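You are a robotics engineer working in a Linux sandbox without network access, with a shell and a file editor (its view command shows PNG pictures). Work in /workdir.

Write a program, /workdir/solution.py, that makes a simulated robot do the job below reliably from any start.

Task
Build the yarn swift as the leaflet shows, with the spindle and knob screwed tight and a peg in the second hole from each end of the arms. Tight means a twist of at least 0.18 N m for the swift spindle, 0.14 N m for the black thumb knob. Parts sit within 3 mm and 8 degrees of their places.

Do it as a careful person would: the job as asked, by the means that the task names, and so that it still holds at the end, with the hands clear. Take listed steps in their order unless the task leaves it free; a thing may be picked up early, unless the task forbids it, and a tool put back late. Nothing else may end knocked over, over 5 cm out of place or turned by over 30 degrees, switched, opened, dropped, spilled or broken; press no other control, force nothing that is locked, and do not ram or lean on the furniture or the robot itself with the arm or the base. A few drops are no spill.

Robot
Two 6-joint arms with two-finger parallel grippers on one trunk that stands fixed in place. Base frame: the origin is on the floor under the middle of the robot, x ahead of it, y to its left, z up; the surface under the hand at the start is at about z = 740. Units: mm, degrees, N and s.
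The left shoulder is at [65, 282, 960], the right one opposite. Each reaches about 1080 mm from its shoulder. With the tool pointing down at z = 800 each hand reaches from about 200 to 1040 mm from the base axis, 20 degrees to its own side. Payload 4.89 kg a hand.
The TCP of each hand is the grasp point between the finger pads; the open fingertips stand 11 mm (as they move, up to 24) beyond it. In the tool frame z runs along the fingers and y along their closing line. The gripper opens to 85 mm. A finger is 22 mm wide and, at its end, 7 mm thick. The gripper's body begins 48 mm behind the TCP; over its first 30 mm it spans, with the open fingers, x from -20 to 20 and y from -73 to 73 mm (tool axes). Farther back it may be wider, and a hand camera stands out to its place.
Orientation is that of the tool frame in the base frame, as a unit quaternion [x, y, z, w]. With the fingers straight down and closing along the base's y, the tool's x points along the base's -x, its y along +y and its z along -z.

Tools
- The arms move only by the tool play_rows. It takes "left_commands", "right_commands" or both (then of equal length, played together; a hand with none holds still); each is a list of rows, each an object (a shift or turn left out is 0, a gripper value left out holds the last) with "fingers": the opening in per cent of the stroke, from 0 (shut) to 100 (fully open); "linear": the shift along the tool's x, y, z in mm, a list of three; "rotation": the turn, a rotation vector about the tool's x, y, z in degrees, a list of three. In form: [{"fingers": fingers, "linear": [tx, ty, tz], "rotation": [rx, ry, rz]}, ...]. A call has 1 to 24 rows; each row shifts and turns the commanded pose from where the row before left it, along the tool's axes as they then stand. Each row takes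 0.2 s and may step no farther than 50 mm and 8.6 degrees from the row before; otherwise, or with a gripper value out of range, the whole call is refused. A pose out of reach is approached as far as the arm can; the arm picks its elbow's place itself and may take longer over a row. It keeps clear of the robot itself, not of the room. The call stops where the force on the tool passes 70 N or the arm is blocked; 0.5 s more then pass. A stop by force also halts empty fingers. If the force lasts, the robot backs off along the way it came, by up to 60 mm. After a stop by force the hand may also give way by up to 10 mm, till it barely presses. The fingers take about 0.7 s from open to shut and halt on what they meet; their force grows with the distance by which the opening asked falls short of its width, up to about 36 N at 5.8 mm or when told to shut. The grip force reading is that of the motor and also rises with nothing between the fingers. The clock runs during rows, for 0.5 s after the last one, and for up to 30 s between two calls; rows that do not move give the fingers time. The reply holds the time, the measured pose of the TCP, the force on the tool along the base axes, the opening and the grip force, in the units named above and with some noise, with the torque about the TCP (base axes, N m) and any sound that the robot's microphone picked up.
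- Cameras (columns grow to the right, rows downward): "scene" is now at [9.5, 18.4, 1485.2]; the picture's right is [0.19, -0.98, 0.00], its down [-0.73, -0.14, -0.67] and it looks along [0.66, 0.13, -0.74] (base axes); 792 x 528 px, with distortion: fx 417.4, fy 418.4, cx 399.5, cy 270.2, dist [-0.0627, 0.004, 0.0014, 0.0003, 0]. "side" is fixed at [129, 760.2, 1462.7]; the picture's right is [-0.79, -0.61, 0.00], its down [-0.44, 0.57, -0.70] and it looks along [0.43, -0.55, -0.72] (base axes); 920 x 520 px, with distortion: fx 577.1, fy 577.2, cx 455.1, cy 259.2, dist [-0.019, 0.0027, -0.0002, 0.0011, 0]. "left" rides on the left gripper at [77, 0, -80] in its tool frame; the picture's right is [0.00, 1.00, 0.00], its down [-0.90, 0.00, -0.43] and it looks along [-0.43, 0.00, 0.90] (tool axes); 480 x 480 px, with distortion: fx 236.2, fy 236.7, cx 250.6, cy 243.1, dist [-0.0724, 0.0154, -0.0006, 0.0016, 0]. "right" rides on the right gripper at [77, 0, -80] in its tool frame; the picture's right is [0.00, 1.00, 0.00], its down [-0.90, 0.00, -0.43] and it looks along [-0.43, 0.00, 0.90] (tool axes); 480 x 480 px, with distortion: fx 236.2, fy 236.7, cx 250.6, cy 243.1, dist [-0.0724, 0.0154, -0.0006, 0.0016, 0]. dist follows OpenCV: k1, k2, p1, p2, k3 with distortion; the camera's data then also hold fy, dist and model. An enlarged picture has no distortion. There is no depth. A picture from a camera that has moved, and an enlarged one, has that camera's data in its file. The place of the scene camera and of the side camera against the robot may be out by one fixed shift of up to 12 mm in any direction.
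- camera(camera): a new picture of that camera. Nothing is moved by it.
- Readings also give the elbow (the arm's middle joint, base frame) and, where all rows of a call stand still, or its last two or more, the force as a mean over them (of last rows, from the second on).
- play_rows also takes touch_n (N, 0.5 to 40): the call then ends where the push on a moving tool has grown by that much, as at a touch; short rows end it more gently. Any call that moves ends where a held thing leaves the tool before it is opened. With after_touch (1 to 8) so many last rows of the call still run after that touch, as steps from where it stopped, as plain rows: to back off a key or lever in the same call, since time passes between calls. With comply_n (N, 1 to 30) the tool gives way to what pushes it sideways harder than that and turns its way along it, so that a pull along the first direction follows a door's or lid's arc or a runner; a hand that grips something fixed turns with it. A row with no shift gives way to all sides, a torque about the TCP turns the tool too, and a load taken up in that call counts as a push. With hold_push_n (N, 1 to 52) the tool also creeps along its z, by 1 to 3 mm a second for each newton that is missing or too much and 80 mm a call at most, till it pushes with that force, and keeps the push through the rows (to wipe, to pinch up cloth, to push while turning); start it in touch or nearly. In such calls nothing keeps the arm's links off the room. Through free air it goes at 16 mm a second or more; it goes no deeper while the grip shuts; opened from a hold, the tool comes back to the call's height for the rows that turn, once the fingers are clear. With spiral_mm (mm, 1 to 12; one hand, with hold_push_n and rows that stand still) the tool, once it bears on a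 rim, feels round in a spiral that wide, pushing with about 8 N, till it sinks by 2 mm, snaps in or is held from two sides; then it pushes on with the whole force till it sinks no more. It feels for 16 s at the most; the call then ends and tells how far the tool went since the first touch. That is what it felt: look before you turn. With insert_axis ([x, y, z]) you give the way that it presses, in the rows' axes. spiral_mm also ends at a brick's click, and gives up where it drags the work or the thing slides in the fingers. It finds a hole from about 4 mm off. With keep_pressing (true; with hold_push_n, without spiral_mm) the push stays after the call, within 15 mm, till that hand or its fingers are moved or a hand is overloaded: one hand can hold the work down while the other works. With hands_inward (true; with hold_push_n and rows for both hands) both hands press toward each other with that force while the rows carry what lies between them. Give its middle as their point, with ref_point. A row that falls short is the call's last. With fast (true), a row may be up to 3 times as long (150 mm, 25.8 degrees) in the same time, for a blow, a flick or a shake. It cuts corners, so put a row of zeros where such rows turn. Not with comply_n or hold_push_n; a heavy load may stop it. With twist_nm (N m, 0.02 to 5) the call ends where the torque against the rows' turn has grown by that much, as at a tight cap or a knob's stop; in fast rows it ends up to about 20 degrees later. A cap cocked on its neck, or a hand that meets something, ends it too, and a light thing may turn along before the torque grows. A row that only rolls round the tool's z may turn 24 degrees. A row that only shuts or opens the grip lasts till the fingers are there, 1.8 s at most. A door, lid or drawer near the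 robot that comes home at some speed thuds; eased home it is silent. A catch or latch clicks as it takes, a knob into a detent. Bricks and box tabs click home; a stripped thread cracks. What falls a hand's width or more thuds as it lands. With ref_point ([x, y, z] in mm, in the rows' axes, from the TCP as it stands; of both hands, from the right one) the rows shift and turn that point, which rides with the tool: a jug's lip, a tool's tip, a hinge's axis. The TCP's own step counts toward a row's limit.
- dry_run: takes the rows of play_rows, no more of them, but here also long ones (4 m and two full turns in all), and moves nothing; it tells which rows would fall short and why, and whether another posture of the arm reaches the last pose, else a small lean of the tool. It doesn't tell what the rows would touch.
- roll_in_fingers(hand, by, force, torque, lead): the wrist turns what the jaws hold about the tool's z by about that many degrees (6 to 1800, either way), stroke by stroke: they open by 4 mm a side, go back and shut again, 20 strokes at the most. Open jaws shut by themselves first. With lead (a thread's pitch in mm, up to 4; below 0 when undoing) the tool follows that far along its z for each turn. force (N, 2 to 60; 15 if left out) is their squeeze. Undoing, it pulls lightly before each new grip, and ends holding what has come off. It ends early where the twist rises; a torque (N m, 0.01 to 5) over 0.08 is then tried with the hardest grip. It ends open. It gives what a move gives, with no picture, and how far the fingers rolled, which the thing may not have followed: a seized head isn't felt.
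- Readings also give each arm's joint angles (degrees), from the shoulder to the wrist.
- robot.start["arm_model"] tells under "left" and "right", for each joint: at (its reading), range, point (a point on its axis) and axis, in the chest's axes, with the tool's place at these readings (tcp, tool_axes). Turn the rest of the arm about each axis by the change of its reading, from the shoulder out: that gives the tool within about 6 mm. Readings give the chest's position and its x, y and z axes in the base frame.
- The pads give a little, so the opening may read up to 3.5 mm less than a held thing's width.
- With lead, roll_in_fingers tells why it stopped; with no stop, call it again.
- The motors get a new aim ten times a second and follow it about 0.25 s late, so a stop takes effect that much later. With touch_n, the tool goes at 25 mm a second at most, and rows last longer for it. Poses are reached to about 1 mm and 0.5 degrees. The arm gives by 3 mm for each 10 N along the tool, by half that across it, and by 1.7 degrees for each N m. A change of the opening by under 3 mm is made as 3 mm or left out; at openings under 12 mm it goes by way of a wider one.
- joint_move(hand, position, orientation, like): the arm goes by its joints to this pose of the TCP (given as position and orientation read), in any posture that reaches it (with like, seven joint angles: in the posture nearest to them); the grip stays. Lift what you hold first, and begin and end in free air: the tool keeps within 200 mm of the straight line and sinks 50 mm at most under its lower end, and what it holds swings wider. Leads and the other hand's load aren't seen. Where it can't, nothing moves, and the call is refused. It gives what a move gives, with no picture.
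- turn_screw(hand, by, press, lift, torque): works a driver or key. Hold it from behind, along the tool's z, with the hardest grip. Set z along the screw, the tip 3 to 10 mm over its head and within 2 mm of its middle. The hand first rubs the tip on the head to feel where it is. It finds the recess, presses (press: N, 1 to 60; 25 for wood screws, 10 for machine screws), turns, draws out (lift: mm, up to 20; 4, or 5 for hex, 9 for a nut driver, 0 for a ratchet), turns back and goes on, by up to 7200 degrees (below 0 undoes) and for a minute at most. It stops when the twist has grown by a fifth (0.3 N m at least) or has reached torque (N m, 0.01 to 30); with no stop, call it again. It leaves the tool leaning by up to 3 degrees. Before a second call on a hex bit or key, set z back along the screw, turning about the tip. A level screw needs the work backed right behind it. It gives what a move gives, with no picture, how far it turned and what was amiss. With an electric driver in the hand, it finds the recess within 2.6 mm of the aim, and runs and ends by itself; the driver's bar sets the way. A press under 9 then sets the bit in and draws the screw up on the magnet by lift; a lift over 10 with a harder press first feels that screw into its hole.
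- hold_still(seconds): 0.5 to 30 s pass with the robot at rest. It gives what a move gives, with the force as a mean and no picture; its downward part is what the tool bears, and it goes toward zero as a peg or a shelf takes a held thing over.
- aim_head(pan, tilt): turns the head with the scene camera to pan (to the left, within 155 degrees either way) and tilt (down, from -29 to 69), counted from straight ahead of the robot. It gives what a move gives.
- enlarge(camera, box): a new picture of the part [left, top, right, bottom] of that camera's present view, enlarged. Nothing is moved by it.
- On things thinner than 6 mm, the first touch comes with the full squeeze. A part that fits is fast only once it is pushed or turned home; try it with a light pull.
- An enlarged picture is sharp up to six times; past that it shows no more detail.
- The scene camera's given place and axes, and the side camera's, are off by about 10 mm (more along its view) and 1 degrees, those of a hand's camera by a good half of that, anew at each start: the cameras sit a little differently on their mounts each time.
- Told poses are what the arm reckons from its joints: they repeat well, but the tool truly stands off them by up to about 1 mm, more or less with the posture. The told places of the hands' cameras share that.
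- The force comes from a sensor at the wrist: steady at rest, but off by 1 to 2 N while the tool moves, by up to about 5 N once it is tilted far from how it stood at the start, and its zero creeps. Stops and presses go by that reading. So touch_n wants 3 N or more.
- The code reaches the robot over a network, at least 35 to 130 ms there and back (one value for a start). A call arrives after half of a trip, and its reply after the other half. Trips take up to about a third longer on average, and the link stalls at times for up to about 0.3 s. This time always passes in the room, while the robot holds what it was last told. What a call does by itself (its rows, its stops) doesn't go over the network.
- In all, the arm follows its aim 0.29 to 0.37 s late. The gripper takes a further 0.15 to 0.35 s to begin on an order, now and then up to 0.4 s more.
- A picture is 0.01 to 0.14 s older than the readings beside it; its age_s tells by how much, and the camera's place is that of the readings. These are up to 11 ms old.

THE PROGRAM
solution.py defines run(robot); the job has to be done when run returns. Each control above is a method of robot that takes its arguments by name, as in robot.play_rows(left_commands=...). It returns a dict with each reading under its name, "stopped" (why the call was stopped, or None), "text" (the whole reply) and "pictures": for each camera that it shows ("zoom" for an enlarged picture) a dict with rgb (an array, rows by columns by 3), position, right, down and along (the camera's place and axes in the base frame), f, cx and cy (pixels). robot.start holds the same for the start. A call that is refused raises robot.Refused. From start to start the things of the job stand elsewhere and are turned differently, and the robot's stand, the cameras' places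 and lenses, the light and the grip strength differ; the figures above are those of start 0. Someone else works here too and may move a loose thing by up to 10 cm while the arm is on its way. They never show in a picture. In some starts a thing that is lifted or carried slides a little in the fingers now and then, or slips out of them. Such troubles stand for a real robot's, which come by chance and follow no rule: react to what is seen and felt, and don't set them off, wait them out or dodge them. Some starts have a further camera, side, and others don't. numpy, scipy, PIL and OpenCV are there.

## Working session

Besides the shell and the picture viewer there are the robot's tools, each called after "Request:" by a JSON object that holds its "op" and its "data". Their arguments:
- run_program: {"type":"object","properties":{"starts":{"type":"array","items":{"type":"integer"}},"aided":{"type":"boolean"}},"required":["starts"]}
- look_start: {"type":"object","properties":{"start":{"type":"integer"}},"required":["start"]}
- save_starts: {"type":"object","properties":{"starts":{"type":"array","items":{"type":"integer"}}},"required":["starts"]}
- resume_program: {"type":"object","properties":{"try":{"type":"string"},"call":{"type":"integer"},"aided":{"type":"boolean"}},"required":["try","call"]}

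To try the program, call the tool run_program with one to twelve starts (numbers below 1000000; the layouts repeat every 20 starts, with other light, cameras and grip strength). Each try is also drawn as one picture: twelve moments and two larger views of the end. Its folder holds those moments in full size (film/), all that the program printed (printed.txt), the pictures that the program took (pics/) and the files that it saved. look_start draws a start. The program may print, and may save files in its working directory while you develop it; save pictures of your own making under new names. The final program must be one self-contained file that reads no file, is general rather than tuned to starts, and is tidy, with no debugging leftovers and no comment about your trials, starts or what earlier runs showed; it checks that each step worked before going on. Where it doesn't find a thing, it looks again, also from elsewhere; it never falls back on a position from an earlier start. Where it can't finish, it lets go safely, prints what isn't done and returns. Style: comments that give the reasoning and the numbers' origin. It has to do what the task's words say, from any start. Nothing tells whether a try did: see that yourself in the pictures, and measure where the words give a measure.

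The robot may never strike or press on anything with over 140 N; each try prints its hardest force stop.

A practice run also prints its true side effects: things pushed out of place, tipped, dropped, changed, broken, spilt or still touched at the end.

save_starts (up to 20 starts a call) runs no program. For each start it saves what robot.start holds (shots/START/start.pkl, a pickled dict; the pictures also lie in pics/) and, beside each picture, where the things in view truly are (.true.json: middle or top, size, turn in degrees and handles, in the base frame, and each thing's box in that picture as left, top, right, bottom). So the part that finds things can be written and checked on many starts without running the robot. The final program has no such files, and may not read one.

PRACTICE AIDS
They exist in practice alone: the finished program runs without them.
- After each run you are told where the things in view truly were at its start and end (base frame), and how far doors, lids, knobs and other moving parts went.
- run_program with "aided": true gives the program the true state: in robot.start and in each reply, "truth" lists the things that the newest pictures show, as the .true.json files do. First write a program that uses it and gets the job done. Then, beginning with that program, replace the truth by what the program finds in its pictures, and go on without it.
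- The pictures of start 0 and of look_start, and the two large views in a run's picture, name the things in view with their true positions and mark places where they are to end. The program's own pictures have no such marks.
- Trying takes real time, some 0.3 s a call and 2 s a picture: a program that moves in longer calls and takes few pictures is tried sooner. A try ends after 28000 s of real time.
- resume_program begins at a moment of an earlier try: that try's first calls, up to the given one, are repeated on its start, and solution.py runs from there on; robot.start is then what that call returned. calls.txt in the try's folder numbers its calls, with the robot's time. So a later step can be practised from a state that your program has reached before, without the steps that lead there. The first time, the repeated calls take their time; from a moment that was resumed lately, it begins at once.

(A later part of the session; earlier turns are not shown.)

View /workdir/dev/look231.png

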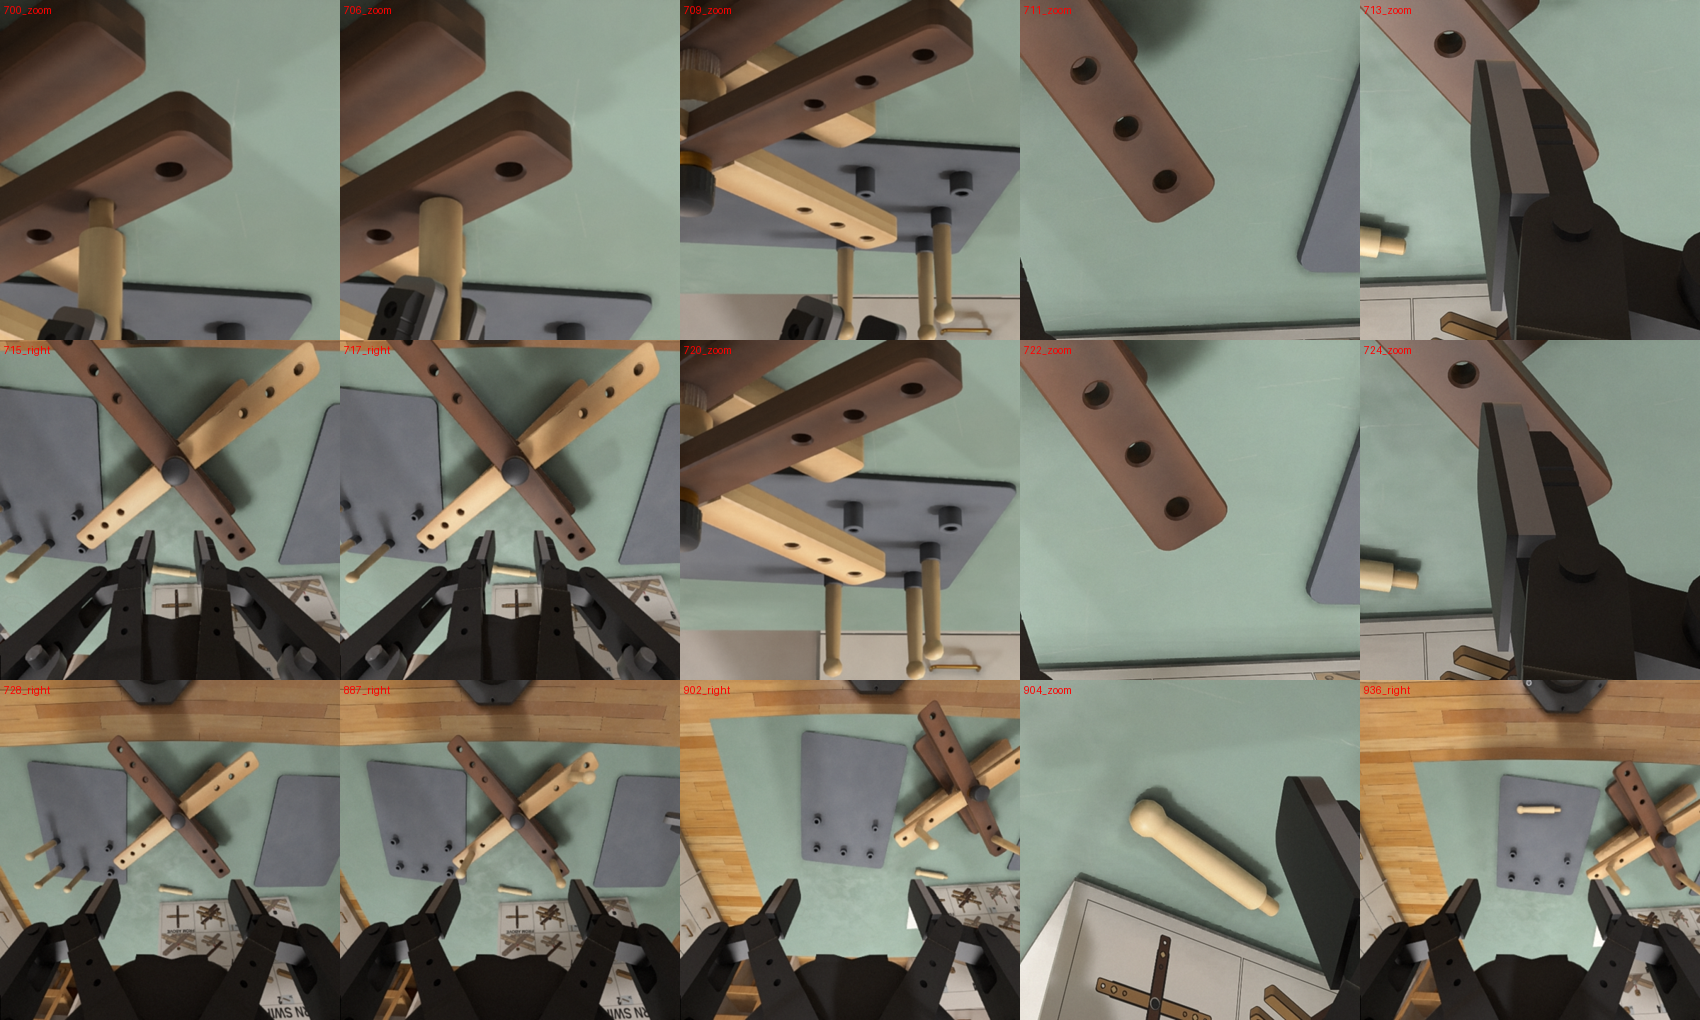

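```bash
cd /workdir && sed -n 150,271p src/f_job.py; sed -n 640,665p runs/064_start231/calls.txt; md5sum solution.py
```

```text
    # ---- setting parts in

    def watch(self, front, hole, mark):
        """Measures the lower end of a held spindle or peg from two sides; tells whether it could.

        The hand's own picture, `front`, shows how it stands between the pads, where
        a tapered peg has a degree of play, but cannot tell a tilt toward itself from
        a slide.  The left camera can; it is first lined up on the hole, which
        cancels its errors.
        """
        hand, side = self.right, self.left.view(hole.p + Z * 30, 110)
        seen, quality = fit(mark, [side], hole, (7, 7, 0, 0, 0, 0), Pose(hole.p, side.camera.R), effort=2000)
        if quality > GOOD:
            self.side_error = seen.p - hole.p
        side.camera = side.camera.shifted(-self.side_error)
        pose, play = hand.load, 1.5 if hand.part is PEG else 0
        # The first fit allows for a slide and a pivot on the pads, 55 mm up the part.
        # With its height known, the sharper picture has the last word on its place.
        for view, spread, pivot, effort in ((side, (4, 0, 15, 0, 13, 0), 55, 18000),
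                                            (front, (3, 3, 0, play, 0, 0), 20, 3000),
                                            (side, (3.5, 0, 2, 0, 2, 0), 20, 2000),
                                            (front, (1.2, 1, 0, 0, 0, 0), 20, 300)):
            pose, quality = fit(hand.part.lower_end(42), [view], pose, spread,
                                Pose(pose.points(Z * pivot), hand.pose.R), effort)
            # From a slanted hand the part shows end on, and its collar hides most of the rest.
            if quality < (GOOD if view is side else 0.2):
                return False
        hand.held = hand.pose.inverse() @ pose
        return True

    def aim(self, hand, below, goal):
        """The held part's pose in the mouth, from a last look; None if that shows something amiss."""
        part, way = hand.part, WAYS[hand.part]
        if not part.tall:
            hand.measure_grip()
            if not self.check(hand, below):
                return None
        mouth = Pose(at_height(goal().p, way.mouth), goal().R)
        if not way.mark:
            return mouth
        spread, front = 6 if part.tall else 2.5, hand.view(mouth.p, 60)
        seen, quality = fit(way.mark, [front], mouth, (spread, spread, 0, 0, 0, 0), effort=1200)
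        if part.tall:
            return seen if quality > GOOD and self.watch(front, seen, way.mark) else None
        return seen if quality > 0.4 else mouth

    def approach(self, hand, below, goal, yaw, shift, spin=0.0):
        """Brings the held part over its mouth, and returns that; goal() is reckoned from the part `below`."""
        part = hand.part
        # A disc or a bar is first held to one side, where it does not hide its target.
        aside = turn(Z * yaw) @ ([0, 0, 0] if part.tall else [45, 0, 0] if part.round else [0, 55, 0])
        for _ in range(4):
            over = Pose(at_height(goal().p, WAYS[part].mouth + 25) + aside, goal().R)
            if part.tall and np.linalg.norm(hand.load.p - over.p) > 30:  # it may have slid far on the way
                self.hover(hand, hand.holding_pose(over.shifted(Z * 45), yaw))
                hand.measure_slide()
            self.hover(hand, hand.holding_pose(over, yaw))
            mouth = self.aim(hand, below, goal)
            if mouth:
                mouth = mouth.shifted(shift) @ upright((0, 0, 0), spin)
                hand.go(hand.holding_pose(mouth.shifted(Z * 20), yaw))
                return mouth
            self.find_swift(hand, below)
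        raise Trouble(f"the place for the {part.name} cannot be made out")

    def insert(self, part, below, goal, yaw=0.0):
        """Lowers the held part into the swift under a touch guard."""
        hand, way = self.hand_for(part), WAYS[part]
        # Should it meet the rim, it tries round about, in steps of its play; first
        # along the tool's x, in which the camera judges the part least well.
        for radius, angle in ([(0, 0), (1, 0), (1, 180)]
                              + [(r, angle) for r in (1.7, 3.4) for angle in (60, 240, 120, 300, 0, 180)]):
            shift, spin = turn(Z * (yaw + angle)) @ X * radius * way.play, 0.4 * radius * np.cos(np.radians(angle))
            hand.land(self.approach(hand, below, goal, yaw, shift, spin).shifted(Z * 6), (0.25, 0.25))
            # Slowly through the mouth and onto the seat; a disc goes faster in between.
            for z, step in ((way.engaged - 1, 1.2), (way.end + 4, 4.0 if part.round else 1.2), (way.end, 1.0)):
                z = max(z, way.end)
                if hand.load.p[2] > z + 0.8 and hand.lower(z, step, touch_n=way.touch):
                    break
            if hand.load.p[2] < way.engaged:
                return
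            print(f"the {part.name} stopped {hand.load.p[2] - way.end:.0f} mm short; trying again")
            hand.lower(way.mouth + 14, 3.0)
        raise Trouble(f"the {part.name} does not go in")

    def insert_peg(self, arm, end, yaw):
        """Eases the held peg into its hole, to 1 mm over its seat.

        The loose arms tip under 0.6 N at the hole, far below any touch guard, and
        if they snap back, or a peg drops in askew, all pegs are shaken out.  So
        the left camera watches the next hole in the arm for any sag.  The peg is
        aimed a little outward: a tipping arm moves its hole that way, and frees itself.
        """
        hand, way = self.right, WAYS[PEG]
        station = end * (161 if self.built[arm].R[1, 0] * end > 0 else 95)  # the neighbour on the camera's side

        def neighbour(known):
            view = self.left.view(known.p, 110)
            return fit(PEG_HOLE, [view], known, (6, 0, 8, 0, 0, 0), upright(known.p, view.camera.yaw), effort=1500)[0]

        self.post(*self.built[arm].points([[end * SECOND_HOLE, 0, arm.height], [station, 0, arm.height]]))
        radial = self.built[arm].R @ X * end
        for outward in (0.25, 0.25, 0.6, -0.1, 0.25, 1.0, -0.5, 0.25):
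            mouth = self.approach(hand, arm, lambda: self.hole(arm, end), yaw, radial * outward)
            level = neighbour(self.built[arm].moved([station, 0, arm.height]).shifted(self.side_error))
            # The tenon has 0.45 mm of room; only across the arm does the hole give way.
            hand.land(upright(mouth.p, heading(radial)), (0.12, 0.3))
            # If at all, it catches where the chamfers end, 2 mm down.
            for z in (way.mouth - 3, way.mouth - 4.5, way.mouth - 7, way.end):
                touched = hand.lower(z, 3.1, touch_n=way.touch)
                # The arms tip over the ring's edge, 20 mm from their middle.
                sag = (level.p - neighbour(level).p)[2] * (SECOND_HOLE - 20) / (abs(station) - 20)
                if touched or abs(sag) > 0.7:
                    hand.lower(hand.load.p[2] + max(sag, 1.0), 0.7)
                    break
            if hand.load.p[2] < way.engaged:
                return
            print("the peg catches in its hole; trying again")
            hand.lower(way.mouth + 2, 1.0)
            hand.lower(way.mouth + 14, 4.0)
        raise Trouble("the peg does not go in")

640 1120.4 s play_rows
641 1120.5 s enlarge
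642 1121.6 s play_rows
643 1121.8 s enlarge
644 1123.0 s play_rows
645 1123.1 s enlarge
646 1124.6 s play_rows
647 1124.8 s enlarge
648 1126.3 s play_rows
649 1128.3 s play_rows
650 1128.5 s enlarge
651 1131.7 s play_rows
652 1131.8 s enlarge
653 1133.5 s play_rows
654 1133.6 s enlarge
655 1136.1 s play_rows
656 1136.2 s camera
657 1136.6 s camera
658 1136.8 s camera
659 1137.1 s camera
660 1141.5 s play_rows
661 1141.7 s enlarge
662 1146.1 s play_rows
663 1146.2 s enlarge
664 1147.8 s play_rows
665 1148.0 s enlarge
32730d4e15a3cbc63ecfdc86de35ced1  solution.py
```

Request:
{"op": "run_program", "data": {"starts": [232,233,234,235,236,237,238,239,240,249,250,251]}}

```text
start 232: the program ran to its end; ended at 1331 s after 814 calls; force stops 0; side effects: none; picture: runs/065_start232/film.png
truly, at the start (base frame, mm): notched swift foot middle [698.0, 4.0, 752.0], turned -156.0 degrees; swift cross foot middle [678.0, 193.0, 758.0], turned 165.0 degrees; wooden spacer middle [572.0, -407.0, 757.0], turned 160.0 degrees; nylon bearing ring middle [633.0, -297.0, 750.0], turned -95.0 degrees; brass washer middle [547.0, -460.0, 750.0], turned 81.0 degrees; pale swift arm middle [688.0, 368.0, 755.0], turned -5.0 degrees; dark swift arm middle [682.0, 288.0, 755.0], turned -5.0 degrees; yarn peg middle [810.0, -275.0, 800.0], turned -90.0 degrees; yarn peg middle [810.0, -350.0, 800.0], turned -90.0 degrees; yarn peg middle [810.0, -425.0, 800.0], turned -90.0 degrees; yarn peg middle [730.0, -425.0, 800.0], turned -90.0 degrees; swift spindle middle [730.0, -275.0, 801.0], turned -90.0 degrees; black thumb knob middle [719.0, -479.0, 753.0], turned 35.0 degrees; parts board middle [695.0, -350.0, 754.0], turned -90.0 degrees; parts board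 middle [682.0, 288.0, 743.0], turned -95.0 degrees
truly, at the end (base frame, mm): notched swift foot middle [654.0, -40.0, 752.0], turned -137.0 degrees; swift cross foot middle [654.0, -41.0, 752.0], turned 134.0 degrees; wooden spacer middle [654.0, -40.0, 791.0], turned 156.0 degrees; nylon bearing ring middle [653.0, -41.0, 806.0], turned -97.0 degrees; brass washer middle [653.0, -40.0, 833.0], turned 80.0 degrees; pale swift arm middle [653.0, -40.0, 820.0], turned 43.0 degrees; dark swift arm middle [653.0, -41.0, 820.0], turned -47.0 degrees; yarn peg middle [747.0, 46.0, 866.0], turned -91.0 degrees; yarn peg middle [566.0, 53.0, 866.0], turned -90.0 degrees; yarn peg middle [559.0, -127.0, 866.0], turned -89.0 degrees; yarn peg middle [741.0, -134.0, 866.0], turned -90.0 degrees; swift spindle middle [654.0, -40.0, 796.0], turned -104.0 degrees; black thumb knob middle [654.0, -40.0, 849.0], turned -148.0 degrees; parts board middle [695.0, -350.0, 754.0], turned -90.0 degrees; parts board middle [682.0, 288.0, 743.0], turned -95.0 degrees
done: lay the notched foot
done: fit the cross foot
the spindle is tight at 0.42 N m
done: screw in the spindle
done: slide on the spacer
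done: slide on the nylon ring
done: slide on the pale arm
done: fit the dark arm
done: slide on the washer
the thumb knob is tight at 0.35 N m
done: screw on the knob
done: set the four pegs

start 233: the program ran to its end; ended at 1377 s after 859 calls; force stops 0; side effects: none; picture: runs/065_start233/film.png
truly, at the start (base frame, mm): notched swift foot middle [669.0, -61.0, 752.0], turned 96.0 degrees; swift cross foot middle [589.0, 188.0, 758.0], turned 11.0 degrees; wooden spacer middle [612.0, -389.0, 757.0], turned 164.0 degrees; nylon bearing ring middle [482.0, -320.0, 749.0], turned 122.0 degrees; brass washer middle [576.0, -217.0, 744.0], turned -102.0 degrees; pale swift arm middle [675.0, 423.0, 753.0], turned 2.0 degrees; dark swift arm middle [626.0, 291.0, 755.0], turned -2.0 degrees; yarn peg middle [760.0, -275.0, 800.0], turned -90.0 degrees; yarn peg middle [760.0, -350.0, 800.0], turned -90.0 degrees; yarn peg middle [760.0, -425.0, 800.0], turned -90.0 degrees; yarn peg middle [680.0, -425.0, 800.0], turned -90.0 degrees; swift spindle middle [680.0, -275.0, 801.0], turned -90.0 degrees; black thumb knob middle [538.0, -456.0, 756.0], turned 39.0 degrees; parts board middle [645.0, -350.0, 754.0], turned -90.0 degrees; parts board middle [626.0, 291.0, 743.0], turned -92.0 degrees; leaflet middle [962.0, 76.0, 873.0], turned -92.0 degrees
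truly, at the end (base frame, mm): notched swift foot middle [606.0, -34.0, 752.0], turned 120.0 degrees; swift cross foot middle [606.0, -34.0, 752.0], turned 31.0 degrees; wooden spacer middle [606.0, -34.0, 791.0], turned 160.0 degrees; nylon bearing ring middle [605.0, -34.0, 806.0], turned 117.0 degrees; brass washer middle [606.0, -34.0, 833.0], turned 164.0 degrees; pale swift arm middle [605.0, -34.0, 820.0], turned -61.0 degrees; dark swift arm middle [605.0, -34.0, 820.0], turned 29.0 degrees; yarn peg middle [717.0, 28.0, 866.0], turned -90.0 degrees; yarn peg middle [543.0, 78.0, 866.0], turned -90.0 degrees; yarn peg middle [667.0, -146.0, 866.0], turned -90.0 degrees; yarn peg middle [493.0, -96.0, 866.0], turned -90.0 degrees; swift spindle middle [606.0, -34.0, 796.0], turned -115.0 degrees; black thumb knob middle [606.0, -34.0, 849.0], turned 154.0 degrees; parts board middle [645.0, -350.0, 754.0], turned -90.0 degrees; parts board middle [626.0, 291.0, 743.0], turned -92.0 degrees
done: lay the notched foot
done: fit the cross foot
the spindle is not tight yet
the spindle is tight at 0.26 N m
done: screw in the spindle
done: slide on the spacer
done: slide on the nylon ring
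done: slide on the pale arm
done: fit the dark arm
done: slide on the washer
the thumb knob is tight at 0.27 N m
done: screw on the knob
done: set the four pegs

start 234: the program ran to its end; ended at 1207 s after 783 calls; force stops 0; side effects: none; picture: runs/065_start234/film.png
truly, at the start (base frame, mm): notched swift foot middle [563.0, 96.0, 752.0], turned -112.0 degrees; swift cross foot middle [599.0, 312.0, 758.0], turned 0.0 degrees; wooden spacer middle [476.0, -340.0, 757.0], turned -14.0 degrees; nylon bearing ring middle [554.0, -133.0, 750.0], turned 147.0 degrees; brass washer middle [423.0, -261.0, 744.0], turned 87.0 degrees; pale swift arm middle [598.0, 472.0, 755.0], turned 0.0 degrees; dark swift arm middle [598.0, 392.0, 755.0], turned 0.0 degrees; yarn peg middle [710.0, -175.0, 800.0], turned -90.0 degrees; yarn peg middle [710.0, -250.0, 800.0], turned -90.0 degrees; yarn peg middle [710.0, -325.0, 800.0], turned -90.0 degrees; yarn peg middle [630.0, -325.0, 800.0], turned -90.0 degrees; swift spindle middle [630.0, -175.0, 801.0], turned -90.0 degrees; black thumb knob middle [531.0, -343.0, 756.0], turned -82.0 degrees; parts board middle [595.0, -250.0, 754.0], turned -90.0 degrees; parts board middle [598.0, 392.0, 743.0], turned -90.0 degrees; leaflet middle [924.0, 175.0, 873.0], turned -82.0 degrees
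truly, at the end (base frame, mm): notched swift foot middle [551.0, 53.0, 752.0], turned -138.0 degrees; swift cross foot middle [551.0, 53.0, 752.0], turned -47.0 degrees; wooden spacer middle [551.0, 53.0, 791.0], turned -16.0 degrees; nylon bearing ring middle [551.0, 53.0, 806.0], turned 145.0 degrees; brass washer middle [551.0, 53.0, 833.0], turned 85.0 degrees; pale swift arm middle [551.0, 53.0, 820.0], turned 41.0 degrees; dark swift arm middle [551.0, 53.0, 820.0], turned -49.0 degrees; yarn peg middle [648.0, 138.0, 866.0], turned -91.0 degrees; yarn peg middle [455.0, -31.0, 866.0], turned -90.0 degrees; yarn peg middle [635.0, -44.0, 866.0], turned -90.0 degrees; yarn peg middle [467.0, 150.0, 866.0], turned -90.0 degrees; swift spindle middle [551.0, 53.0, 796.0], turned -112.0 degrees; black thumb knob middle [551.0, 53.0, 849.0], turned 36.0 degrees; parts board middle [598.0, 392.0, 743.0], turned -90.0 degrees; parts board middle [595.0, -250.0, 754.0], turned -90.0 degrees
done: lay the notched foot
done: fit the cross foot
the spindle is tight at 0.48 N m
done: screw in the spindle
done: slide on the spacer
done: slide on the nylon ring
done: slide on the pale arm
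done: fit the dark arm
done: slide on the washer
the thumb knob is tight at 0.34 N m
done: screw on the knob
done: set the four pegs

start 235: the program ran to its end; ended at 1378 s after 868 calls; force stops 0; side effects: none; picture: runs/065_start235/film.png
truly, at the start (base frame, mm): notched swift foot middle [661.0, 120.0, 752.0], turned -70.0 degrees; swift cross foot middle [615.0, 350.0, 758.0], turned -10.0 degrees; wooden spacer middle [481.0, -191.0, 756.0], turned 11.0 degrees; nylon bearing ring middle [611.0, -70.0, 748.0], turned 157.0 degrees; brass washer middle [514.0, -125.0, 750.0], turned 102.0 degrees; pale swift arm middle [644.0, 508.0, 755.0], turned -10.0 degrees; dark swift arm middle [630.0, 429.0, 755.0], turned -10.0 degrees; yarn peg middle [760.0, -125.0, 800.0], turned -90.0 degrees; yarn peg middle [760.0, -200.0, 800.0], turned -90.0 degrees; yarn peg middle [760.0, -275.0, 800.0], turned -90.0 degrees; yarn peg middle [680.0, -275.0, 800.0], turned -90.0 degrees; swift spindle middle [680.0, -125.0, 801.0], turned -90.0 degrees; black thumb knob middle [589.0, -267.0, 756.0], turned -169.0 degrees; parts board middle [630.0, 429.0, 743.0], turned -100.0 degrees; parts board middle [645.0, -200.0, 754.0], turned -90.0 degrees; leaflet middle [951.0, 211.0, 873.0], turned -89.0 degrees
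truly, at the end (base frame, mm): notched swift foot middle [602.0, 102.0, 752.0], turned -52.0 degrees; swift cross foot middle [602.0, 103.0, 752.0], turned 39.0 degrees; wooden spacer middle [602.0, 103.0, 791.0], turned 6.0 degrees; nylon bearing ring middle [602.0, 103.0, 806.0], turned 122.0 degrees; brass washer middle [602.0, 102.0, 833.0], turned 101.0 degrees; pale swift arm middle [602.0, 103.0, 820.0], turned -52.0 degrees; dark swift arm middle [602.0, 103.0, 820.0], turned 38.0 degrees; yarn peg middle [702.0, 182.0, 866.0], turned -47.0 degrees; yarn peg middle [523.0, 204.0, 866.0], turned -78.0 degrees; yarn peg middle [681.0, 2.0, 866.0], turned -90.0 degrees; yarn peg middle [501.0, 23.0, 866.0], turned -101.0 degrees; swift spindle middle [602.0, 102.0, 796.0], turned -109.0 degrees; black thumb knob middle [602.0, 102.0, 849.0], turned -53.0 degrees; parts board middle [630.0, 429.0, 743.0], turned -100.0 degrees; parts board middle [645.0, -200.0, 754.0], turned -90.0 degrees
the notched foot slipped out of the fingers; starting this step again
the notched foot is not in its place
done: lay the notched foot
the cross foot slipped out of the fingers; starting this step again
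the cross foot is not in its place
done: fit the cross foot
the spindle is tight at 0.36 N m
done: screw in the spindle
done: slide on the spacer
done: slide on the nylon ring
done: slide on the pale arm
done: fit the dark arm
done: slide on the washer
the thumb knob is tight at 0.30 N m
done: screw on the knob
done: set the four pegs

start 236: the program ran to its end; ended at 1202 s after 727 calls; force stops 0; side effects: none; picture: runs/065_start236/film.png
truly, at the start (base frame, mm): notched swift foot middle [596.0, 219.0, 752.0], turned 178.0 degrees; swift cross foot middle [605.0, 308.0, 758.0], turned 3.0 degrees; wooden spacer middle [446.0, -277.0, 757.0], turned 33.0 degrees; nylon bearing ring middle [630.0, -118.0, 748.0], turned -159.0 degrees; brass washer middle [694.0, -383.0, 744.0], turned 110.0 degrees; pale swift arm middle [597.0, 468.0, 755.0], turned 3.0 degrees; dark swift arm middle [601.0, 388.0, 755.0], turned 3.0 degrees; yarn peg middle [710.0, -175.0, 800.0], turned -90.0 degrees; yarn peg middle [710.0, -250.0, 800.0], turned -90.0 degrees; yarn peg middle [710.0, -325.0, 800.0], turned -90.0 degrees; yarn peg middle [630.0, -325.0, 800.0], turned -90.0 degrees; swift spindle middle [630.0, -175.0, 801.0], turned -90.0 degrees; black thumb knob middle [467.0, -374.0, 754.0], turned 79.0 degrees; parts board middle [595.0, -250.0, 754.0], turned -90.0 degrees; parts board middle [601.0, 388.0, 743.0], turned -87.0 degrees; leaflet middle [918.0, 202.0, 873.0], turned -90.0 degrees
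truly, at the end (base frame, mm): notched swift foot middle [573.0, 53.0, 752.0], turned 131.0 degrees; swift cross foot middle [573.0, 53.0, 752.0], turned 42.0 degrees; wooden spacer middle [573.0, 53.0, 791.0], turned 29.0 degrees; nylon bearing ring middle [573.0, 53.0, 806.0], turned 127.0 degrees; brass washer middle [572.0, 54.0, 833.0], turned 16.0 degrees; pale swift arm middle [573.0, 53.0, 820.0], turned -50.0 degrees; dark swift arm middle [573.0, 53.0, 820.0], turned 40.0 degrees; yarn peg middle [672.0, 135.0, 866.0], turned -90.0 degrees; yarn peg middle [490.0, 151.0, 866.0], turned -90.0 degrees; yarn peg middle [656.0, -44.0, 866.0], turned -91.0 degrees; yarn peg middle [474.0, -28.0, 866.0], turned -90.0 degrees; swift spindle middle [573.0, 53.0, 796.0], turned -108.0 degrees; black thumb knob middle [573.0, 53.0, 849.0], turned -134.0 degrees; parts board middle [601.0, 388.0, 743.0], turned -87.0 degrees; parts board middle [595.0, -250.0, 754.0], turned -90.0 degrees
done: lay the notched foot
done: fit the cross foot
the spindle is tight at 0.49 N m
done: screw in the spindle
done: slide on the spacer
done: slide on the nylon ring
done: slide on the pale arm
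done: fit the dark arm
done: slide on the washer
the thumb knob is tight at 0.38 N m
done: screw on the knob
done: set the four pegs

start 237: the program ran to its end; ended at 1285 s after 813 calls; force stops 0; side effects: none; picture: runs/065_start237/film.png
truly, at the start (base frame, mm): notched swift foot middle [668.0, 5.0, 752.0], turned -11.0 degrees; swift cross foot middle [688.0, 284.0, 758.0], turned 3.0 degrees; wooden spacer middle [580.0, -236.0, 757.0], turned 90.0 degrees; nylon bearing ring middle [531.0, -143.0, 749.0], turned -13.0 degrees; brass washer middle [547.0, -300.0, 750.0], turned -59.0 degrees; pale swift arm middle [681.0, 444.0, 755.0], turned 3.0 degrees; dark swift arm middle [684.0, 364.0, 755.0], turned 3.0 degrees; yarn peg middle [810.0, -175.0, 800.0], turned -90.0 degrees; yarn peg middle [810.0, -250.0, 800.0], turned -90.0 degrees; yarn peg middle [810.0, -325.0, 800.0], turned -90.0 degrees; yarn peg middle [730.0, -325.0, 800.0], turned -90.0 degrees; swift spindle middle [730.0, -175.0, 801.0], turned -90.0 degrees; black thumb knob middle [668.0, -383.0, 753.0], turned 121.0 degrees; parts board middle [695.0, -250.0, 754.0], turned -90.0 degrees; parts board middle [684.0, 364.0, 743.0], turned -87.0 degrees; leaflet middle [991.0, 121.0, 873.0], turned -87.0 degrees
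truly, at the end (base frame, mm): notched swift foot middle [650.0, 57.0, 752.0], turned -50.0 degrees; swift cross foot middle [650.0, 57.0, 752.0], turned 41.0 degrees; wooden spacer middle [651.0, 57.0, 791.0], turned 85.0 degrees; nylon bearing ring middle [650.0, 57.0, 806.0], turned -19.0 degrees; brass washer middle [650.0, 56.0, 833.0], turned -59.0 degrees; pale swift arm middle [650.0, 56.0, 820.0], turned -50.0 degrees; dark swift arm middle [650.0, 56.0, 820.0], turned 40.0 degrees; yarn peg middle [748.0, 140.0, 866.0], turned -51.0 degrees; yarn peg middle [567.0, 154.0, 866.0], turned -91.0 degrees; yarn peg middle [732.0, -42.0, 866.0], turned -90.0 degrees; yarn peg middle [553.0, -26.0, 866.0], turned -101.0 degrees; swift spindle middle [650.0, 57.0, 796.0], turned -117.0 degrees; black thumb knob middle [650.0, 57.0, 849.0], turned 154.0 degrees; parts board middle [684.0, 364.0, 743.0], turned -87.0 degrees; parts board middle [695.0, -250.0, 754.0], turned -90.0 degrees
the notched foot slipped out of the fingers; starting this step again
the notched foot is not in its place
done: lay the notched foot
done: fit the cross foot
the spindle is tight at 0.47 N m
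done: screw in the spindle
done: slide on the spacer
done: slide on the nylon ring
done: slide on the pale arm
the dark arm slipped out of the fingers; starting this step again
done: fit the dark arm
done: slide on the washer
the thumb knob is tight at 0.40 N m
done: screw on the knob
done: set the four pegs

start 238: the program ran to its end; ended at 1511 s after 995 calls; force stops 0; side effects: none; picture: runs/065_start238/film.png
truly, at the start (base frame, mm): notched swift foot middle [653.0, 13.0, 752.0], turned -163.0 degrees; swift cross foot middle [674.0, 309.0, 756.0], turned 4.0 degrees; wooden spacer middle [601.0, -159.0, 757.0], turned 170.0 degrees; nylon bearing ring middle [483.0, -230.0, 750.0], turned 34.0 degrees; brass washer middle [565.0, -251.0, 750.0], turned 173.0 degrees; pale swift arm middle [618.0, 512.0, 755.0], turned 9.0 degrees; dark swift arm middle [631.0, 433.0, 755.0], turned 9.0 degrees; yarn peg middle [760.0, -125.0, 800.0], turned -90.0 degrees; yarn peg middle [760.0, -200.0, 800.0], turned -90.0 degrees; yarn peg middle [760.0, -275.0, 800.0], turned -90.0 degrees; yarn peg middle [680.0, -275.0, 800.0], turned -90.0 degrees; swift spindle middle [680.0, -125.0, 801.0], turned -90.0 degrees; black thumb knob middle [605.0, -332.0, 753.0], turned -104.0 degrees; parts board middle [645.0, -200.0, 754.0], turned -90.0 degrees; parts board middle [631.0, 433.0, 743.0], turned -81.0 degrees
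truly, at the end (base frame, mm): notched swift foot middle [599.0, 104.0, 752.0], turned -168.0 degrees; swift cross foot middle [599.0, 104.0, 752.0], turned -77.0 degrees; wooden spacer middle [599.0, 104.0, 791.0], turned 163.0 degrees; nylon bearing ring middle [599.0, 104.0, 806.0], turned 31.0 degrees; brass washer middle [599.0, 105.0, 833.0], turned 171.0 degrees; pale swift arm middle [599.0, 104.0, 820.0], turned 11.0 degrees; dark swift arm middle [599.0, 104.0, 820.0], turned -78.0 degrees; yarn peg middle [573.0, 230.0, 866.0], turned -90.0 degrees; yarn peg middle [726.0, 128.0, 866.0], turned -90.0 degrees; yarn peg middle [626.0, -21.0, 866.0], turned -90.0 degrees; yarn peg middle [473.0, 80.0, 866.0], turned -90.0 degrees; swift spindle middle [599.0, 104.0, 796.0], turned -142.0 degrees; black thumb knob middle [599.0, 104.0, 849.0], turned 21.0 degrees; parts board middle [631.0, 433.0, 743.0], turned -81.0 degrees; parts board middle [645.0, -200.0, 754.0], turned -90.0 degrees
done: lay the notched foot
done: fit the cross foot
the spindle is not tight yet
the spindle is not tight yet
the spindle is tight at 0.26 N m
done: screw in the spindle
done: slide on the spacer
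done: slide on the nylon ring
done: slide on the pale arm
done: fit the dark arm
done: slide on the washer
the thumb knob is not tight yet
the thumb knob is tight at 0.23 N m
done: screw on the knob
done: set the four pegs

start 239: the program ran to its end; ended at 1300 s after 856 calls; force stops 0; side effects: none; picture: runs/065_start239/film.png
truly, at the start (base frame, mm): notched swift foot middle [624.0, -12.0, 752.0], turned -178.0 degrees; swift cross foot middle [627.0, 363.0, 758.0], turned 0.0 degrees; wooden spacer middle [585.0, -242.0, 757.0], turned 38.0 degrees; nylon bearing ring middle [552.0, -169.0, 750.0], turned -79.0 degrees; brass washer middle [737.0, -332.0, 744.0], turned 6.0 degrees; pale swift arm middle [655.0, 561.0, 755.0], turned -4.0 degrees; dark swift arm middle [626.0, 443.0, 755.0], turned 0.0 degrees; yarn peg middle [760.0, -125.0, 800.0], turned -90.0 degrees; yarn peg middle [760.0, -200.0, 800.0], turned -90.0 degrees; yarn peg middle [760.0, -275.0, 800.0], turned -90.0 degrees; yarn peg middle [680.0, -275.0, 800.0], turned -90.0 degrees; swift spindle middle [680.0, -125.0, 801.0], turned -90.0 degrees; black thumb knob middle [479.0, -267.0, 754.0], turned 46.0 degrees; parts board middle [645.0, -200.0, 754.0], turned -90.0 degrees; parts board middle [626.0, 443.0, 743.0], turned -90.0 degrees; leaflet middle [940.0, 282.0, 873.0], turned -87.0 degrees
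truly, at the end (base frame, mm): notched swift foot middle [602.0, 100.0, 752.0], turned -144.0 degrees; swift cross foot middle [602.0, 100.0, 752.0], turned -54.0 degrees; wooden spacer middle [602.0, 100.0, 791.0], turned 30.0 degrees; nylon bearing ring middle [603.0, 100.0, 806.0], turned -81.0 degrees; brass washer middle [602.0, 100.0, 833.0], turned -80.0 degrees; pale swift arm middle [602.0, 99.0, 820.0], turned 34.0 degrees; dark swift arm middle [602.0, 99.0, 820.0], turned -55.0 degrees; yarn peg middle [708.0, 171.0, 866.0], turned -48.0 degrees; yarn peg middle [527.0, 204.0, 866.0], turned -90.0 degrees; yarn peg middle [676.0, -5.0, 866.0], turned -90.0 degrees; yarn peg middle [496.0, 28.0, 866.0], turned -90.0 degrees; swift spindle middle [602.0, 100.0, 796.0], turned -104.0 degrees; black thumb knob middle [602.0, 100.0, 849.0], turned 148.0 degrees; parts board middle [626.0, 443.0, 743.0], turned -90.0 degrees; parts board middle [645.0, -200.0, 754.0], turned -90.0 degrees
the notched foot is no longer where it was seen; starting this step again
done: lay the notched foot
done: fit the cross foot
the spindle is tight at 0.36 N m
done: screw in the spindle
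done: slide on the spacer
done: slide on the nylon ring
done: slide on the pale arm
done: fit the dark arm
done: slide on the washer
the thumb knob stopped 5 mm short; trying again
the thumb knob is not tight yet
the thumb knob is tight at 0.21 N m
done: screw on the knob
done: set the four pegs

start 240: the program ran to its end; ended at 1239 s after 784 calls; force stops 0; side effects: none; picture: runs/065_start240/film.png
truly, at the start (base frame, mm): notched swift foot middle [701.0, 132.0, 752.0], turned 50.0 degrees; swift cross foot middle [693.0, 348.0, 758.0], turned -2.0 degrees; wooden spacer middle [540.0, -159.0, 757.0], turned -29.0 degrees; nylon bearing ring middle [613.0, -129.0, 750.0], turned -13.0 degrees; brass washer middle [552.0, -313.0, 748.0], turned -84.0 degrees; pale swift arm middle [663.0, 550.0, 755.0], turned -25.0 degrees; dark swift arm middle [693.0, 401.0, 755.0], turned 179.0 degrees; yarn peg middle [803.0, -98.0, 800.0], turned -86.0 degrees; yarn peg middle [807.0, -173.0, 800.0], turned -86.0 degrees; yarn peg middle [812.0, -247.0, 800.0], turned -86.0 degrees; yarn peg middle [732.0, -252.0, 800.0], turned -86.0 degrees; swift spindle middle [723.0, -103.0, 801.0], turned -86.0 degrees; black thumb knob middle [541.0, -256.0, 756.0], turned 25.0 degrees; parts board middle [692.0, -180.0, 754.0], turned -86.0 degrees; parts board middle [695.0, 428.0, 743.0], turned -92.0 degrees
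truly, at the end (base frame, mm): notched swift foot middle [648.0, 124.0, 752.0], turned 42.0 degrees; swift cross foot middle [648.0, 124.0, 752.0], turned -47.0 degrees; wooden spacer middle [648.0, 124.0, 791.0], turned -36.0 degrees; nylon bearing ring middle [648.0, 124.0, 806.0], turned -16.0 degrees; brass washer middle [648.0, 124.0, 833.0], turned -174.0 degrees; pale swift arm middle [648.0, 124.0, 820.0], turned 41.0 degrees; dark swift arm middle [648.0, 124.0, 820.0], turned 132.0 degrees; yarn peg middle [745.0, 208.0, 866.0], turned -43.0 degrees; yarn peg middle [562.0, 219.0, 866.0], turned -85.0 degrees; yarn peg middle [734.0, 29.0, 866.0], turned -85.0 degrees; yarn peg middle [552.0, 40.0, 866.0], turned -86.0 degrees; swift spindle middle [648.0, 124.0, 796.0], turned -104.0 degrees; black thumb knob middle [648.0, 124.0, 849.0], turned 136.0 degrees; parts board middle [695.0, 428.0, 743.0], turned -92.0 degrees
the notched foot is no longer where it was seen; starting this step again
done: lay the notched foot
done: fit the cross foot
the spindle is tight at 0.47 N m
done: screw in the spindle
done: slide on the spacer
done: slide on the nylon ring
done: slide on the pale arm
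done: fit the dark arm
done: slide on the washer
the thumb knob is tight at 0.40 N m
done: screw on the knob
done: set the four pegs

start 249: the program ran to its end; ended at 1331 s after 787 calls; force stops 0; side effects: none; picture: runs/065_start249/film.png
truly, at the start (base frame, mm): notched swift foot middle [647.0, 196.0, 752.0], turned -107.0 degrees; swift cross foot middle [642.0, 417.0, 758.0], turned -4.0 degrees; wooden spacer middle [537.0, -114.0, 757.0], turned -158.0 degrees; nylon bearing ring middle [678.0, -29.0, 748.0], turned 80.0 degrees; brass washer middle [479.0, -21.0, 744.0], turned -116.0 degrees; pale swift arm middle [655.0, 577.0, 755.0], turned -4.0 degrees; dark swift arm middle [649.0, 497.0, 755.0], turned -4.0 degrees; yarn peg middle [763.0, -86.0, 800.0], turned -91.0 degrees; yarn peg middle [762.0, -161.0, 800.0], turned -91.0 degrees; yarn peg middle [761.0, -236.0, 800.0], turned -91.0 degrees; yarn peg middle [681.0, -235.0, 800.0], turned -91.0 degrees; swift spindle middle [683.0, -85.0, 801.0], turned -91.0 degrees; black thumb knob middle [482.0, -245.0, 755.0], turned 145.0 degrees; parts board middle [647.0, -159.0, 754.0], turned -91.0 degrees; parts board middle [649.0, 497.0, 743.0], turned -94.0 degrees
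truly, at the end (base frame, mm): notched swift foot middle [602.0, 171.0, 752.0], turned -136.0 degrees; swift cross foot middle [602.0, 172.0, 752.0], turned -46.0 degrees; wooden spacer middle [602.0, 172.0, 791.0], turned -166.0 degrees; nylon bearing ring middle [603.0, 171.0, 806.0], turned 108.0 degrees; brass washer middle [602.0, 171.0, 833.0], turned -66.0 degrees; pale swift arm middle [603.0, 172.0, 820.0], turned 43.0 degrees; dark swift arm middle [603.0, 172.0, 820.0], turned -46.0 degrees; yarn peg middle [696.0, 259.0, 866.0], turned -43.0 degrees; yarn peg middle [514.0, 264.0, 866.0], turned -91.0 degrees; yarn peg middle [692.0, 79.0, 866.0], turned -90.0 degrees; yarn peg middle [509.0, 84.0, 866.0], turned -108.0 degrees; swift spindle middle [602.0, 171.0, 796.0], turned -105.0 degrees; black thumb knob middle [602.0, 171.0, 849.0], turned -97.0 degrees; parts board middle [649.0, 497.0, 743.0], turned -94.0 degrees
done: lay the notched foot
done: fit the cross foot
the spindle is tight at 0.48 N m
done: screw in the spindle
the spacer slipped out of the fingers; starting this step again
done: slide on the spacer
done: slide on the nylon ring
the pale arm slipped out of the fingers; starting this step again
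done: slide on the pale arm
done: fit the dark arm
done: slide on the washer
the thumb knob is tight at 0.37 N m
done: screw on the knob
done: set the four pegs

start 250: the program ran to its end; ended at 1266 s after 822 calls; force stops 0; side effects: none; picture: runs/065_start250/film.png
truly, at the start (base frame, mm): notched swift foot middle [779.0, -111.0, 752.0], turned 23.0 degrees; swift cross foot middle [773.0, 190.0, 756.0], turned 5.0 degrees; wooden spacer middle [704.0, -251.0, 757.0], turned -138.0 degrees; nylon bearing ring middle [707.0, -320.0, 750.0], turned 77.0 degrees; brass washer middle [650.0, -477.0, 748.0], turned 163.0 degrees; pale swift arm middle [720.0, 391.0, 755.0], turned 6.0 degrees; dark swift arm middle [729.0, 312.0, 755.0], turned 6.0 degrees; yarn peg middle [860.0, -275.0, 800.0], turned -90.0 degrees; yarn peg middle [860.0, -350.0, 800.0], turned -90.0 degrees; yarn peg middle [860.0, -425.0, 800.0], turned -90.0 degrees; yarn peg middle [780.0, -425.0, 800.0], turned -90.0 degrees; swift spindle middle [780.0, -275.0, 801.0], turned -90.0 degrees; black thumb knob middle [579.0, -447.0, 754.0], turned 137.0 degrees; parts board middle [745.0, -350.0, 754.0], turned -90.0 degrees; parts board middle [729.0, 312.0, 743.0], turned -84.0 degrees
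truly, at the end (base frame, mm): notched swift foot middle [701.0, -4.0, 752.0], turned 41.0 degrees; swift cross foot middle [701.0, -5.0, 752.0], turned -48.0 degrees; wooden spacer middle [701.0, -4.0, 791.0], turned -146.0 degrees; nylon bearing ring middle [700.0, -5.0, 806.0], turned 73.0 degrees; brass washer middle [701.0, -4.0, 833.0], turned -110.0 degrees; pale swift arm middle [701.0, -4.0, 820.0], turned 41.0 degrees; dark swift arm middle [701.0, -4.0, 820.0], turned -48.0 degrees; yarn peg middle [798.0, 79.0, 866.0], turned -56.0 degrees; yarn peg middle [615.0, 92.0, 866.0], turned -90.0 degrees; yarn peg middle [603.0, -87.0, 866.0], turned -90.0 degrees; yarn peg middle [786.0, -100.0, 866.0], turned -90.0 degrees; swift spindle middle [701.0, -4.0, 796.0], turned -122.0 degrees; black thumb knob middle [701.0, -4.0, 849.0], turned -109.0 degrees; parts board middle [745.0, -350.0, 754.0], turned -90.0 degrees; parts board middle [729.0, 312.0, 743.0], turned -84.0 degrees
done: lay the notched foot
done: fit the cross foot
the spindle is tight at 0.32 N m
done: screw in the spindle
done: slide on the spacer
done: slide on the nylon ring
done: slide on the pale arm
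done: fit the dark arm
done: slide on the washer
the thumb knob is tight at 0.26 N m
done: screw on the knob
done: set the four pegs

start 251: the program ran to its end; ended at 1183 s after 779 calls; force stops 0; side effects: none; picture: runs/065_start251/film.png
truly, at the start (base frame, mm): notched swift foot middle [726.0, 231.0, 752.0], turned -4.0 degrees; swift cross foot middle [759.0, 365.0, 757.0], turned 157.0 degrees; wooden spacer middle [596.0, -125.0, 757.0], turned -164.0 degrees; nylon bearing ring middle [592.0, -63.0, 750.0], turned -12.0 degrees; brass washer middle [593.0, -282.0, 744.0], turned 98.0 degrees; pale swift arm middle [760.0, 623.0, 753.0], turned 6.0 degrees; dark swift arm middle [745.0, 490.0, 755.0], turned 0.0 degrees; yarn peg middle [849.0, -63.0, 800.0], turned -97.0 degrees; yarn peg middle [839.0, -138.0, 800.0], turned -97.0 degrees; yarn peg middle [830.0, -212.0, 800.0], turned -97.0 degrees; yarn peg middle [751.0, -202.0, 800.0], turned -97.0 degrees; swift spindle middle [769.0, -53.0, 801.0], turned -97.0 degrees; black thumb knob middle [608.0, -211.0, 756.0], turned -3.0 degrees; parts board middle [725.0, -123.0, 754.0], turned -97.0 degrees; parts board middle [745.0, 490.0, 743.0], turned -90.0 degrees
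truly, at the end (base frame, mm): notched swift foot middle [667.0, 132.0, 752.0], turned -60.0 degrees; swift cross foot middle [667.0, 132.0, 752.0], turned -149.0 degrees; wooden spacer middle [667.0, 133.0, 791.0], turned -172.0 degrees; nylon bearing ring middle [667.0, 132.0, 806.0], turned -19.0 degrees; brass washer middle [667.0, 133.0, 833.0], turned 92.0 degrees; pale swift arm middle [667.0, 132.0, 820.0], turned -60.0 degrees; dark swift arm middle [667.0, 132.0, 820.0], turned 30.0 degrees; yarn peg middle [778.0, 197.0, 866.0], turned -59.0 degrees; yarn peg middle [602.0, 243.0, 866.0], turned -99.0 degrees; yarn peg middle [556.0, 68.0, 866.0], turned -99.0 degrees; yarn peg middle [732.0, 22.0, 866.0], turned -100.0 degrees; swift spindle middle [667.0, 132.0, 796.0], turned -127.0 degrees; black thumb knob middle [667.0, 132.0, 849.0], turned 73.0 degrees; parts board middle [745.0, 490.0, 743.0], turned -90.0 degrees
done: lay the notched foot
done: fit the cross foot
the spindle is tight at 0.46 N m
done: screw in the spindle
done: slide on the spacer
done: slide on the nylon ring
done: slide on the pale arm
done: fit the dark arm
done: slide on the washer
the thumb knob is no longer where it was seen; starting this step again
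the thumb knob is tight at 0.38 N m
done: screw on the knob
the peg catches in its hole; trying again
done: set the four pegs
```

```bash
cd /workdir && md5sum solution.py solution_v12.py.bak && wc -l solution.py && python3 -m py_compile solution.py && echo compiles && grep -nE "open\(|pickle|truth|imwrite|\.save\(" solution.py | head
```

```text
32730d4e15a3cbc63ecfdc86de35ced1  solution.py
32730d4e15a3cbc63ecfdc86de35ced1  solution_v12.py.bak
2238 solution.py
compiles
824:    def open(self, opening=STROKE):
1040:            self.left.open()
1056:        hand.open()
1237:        hand.open()
1359:        hand.open(grasp.opening)
1379:            hand.open(grasp.opening)
1401:        hand.open(max(part.width * part.round, hand.width) + 14)
1440:        hand.open(grasp.opening)
1465:        hand.open(grasp.opening)
1523:            taker.open(double.width + 30)
```

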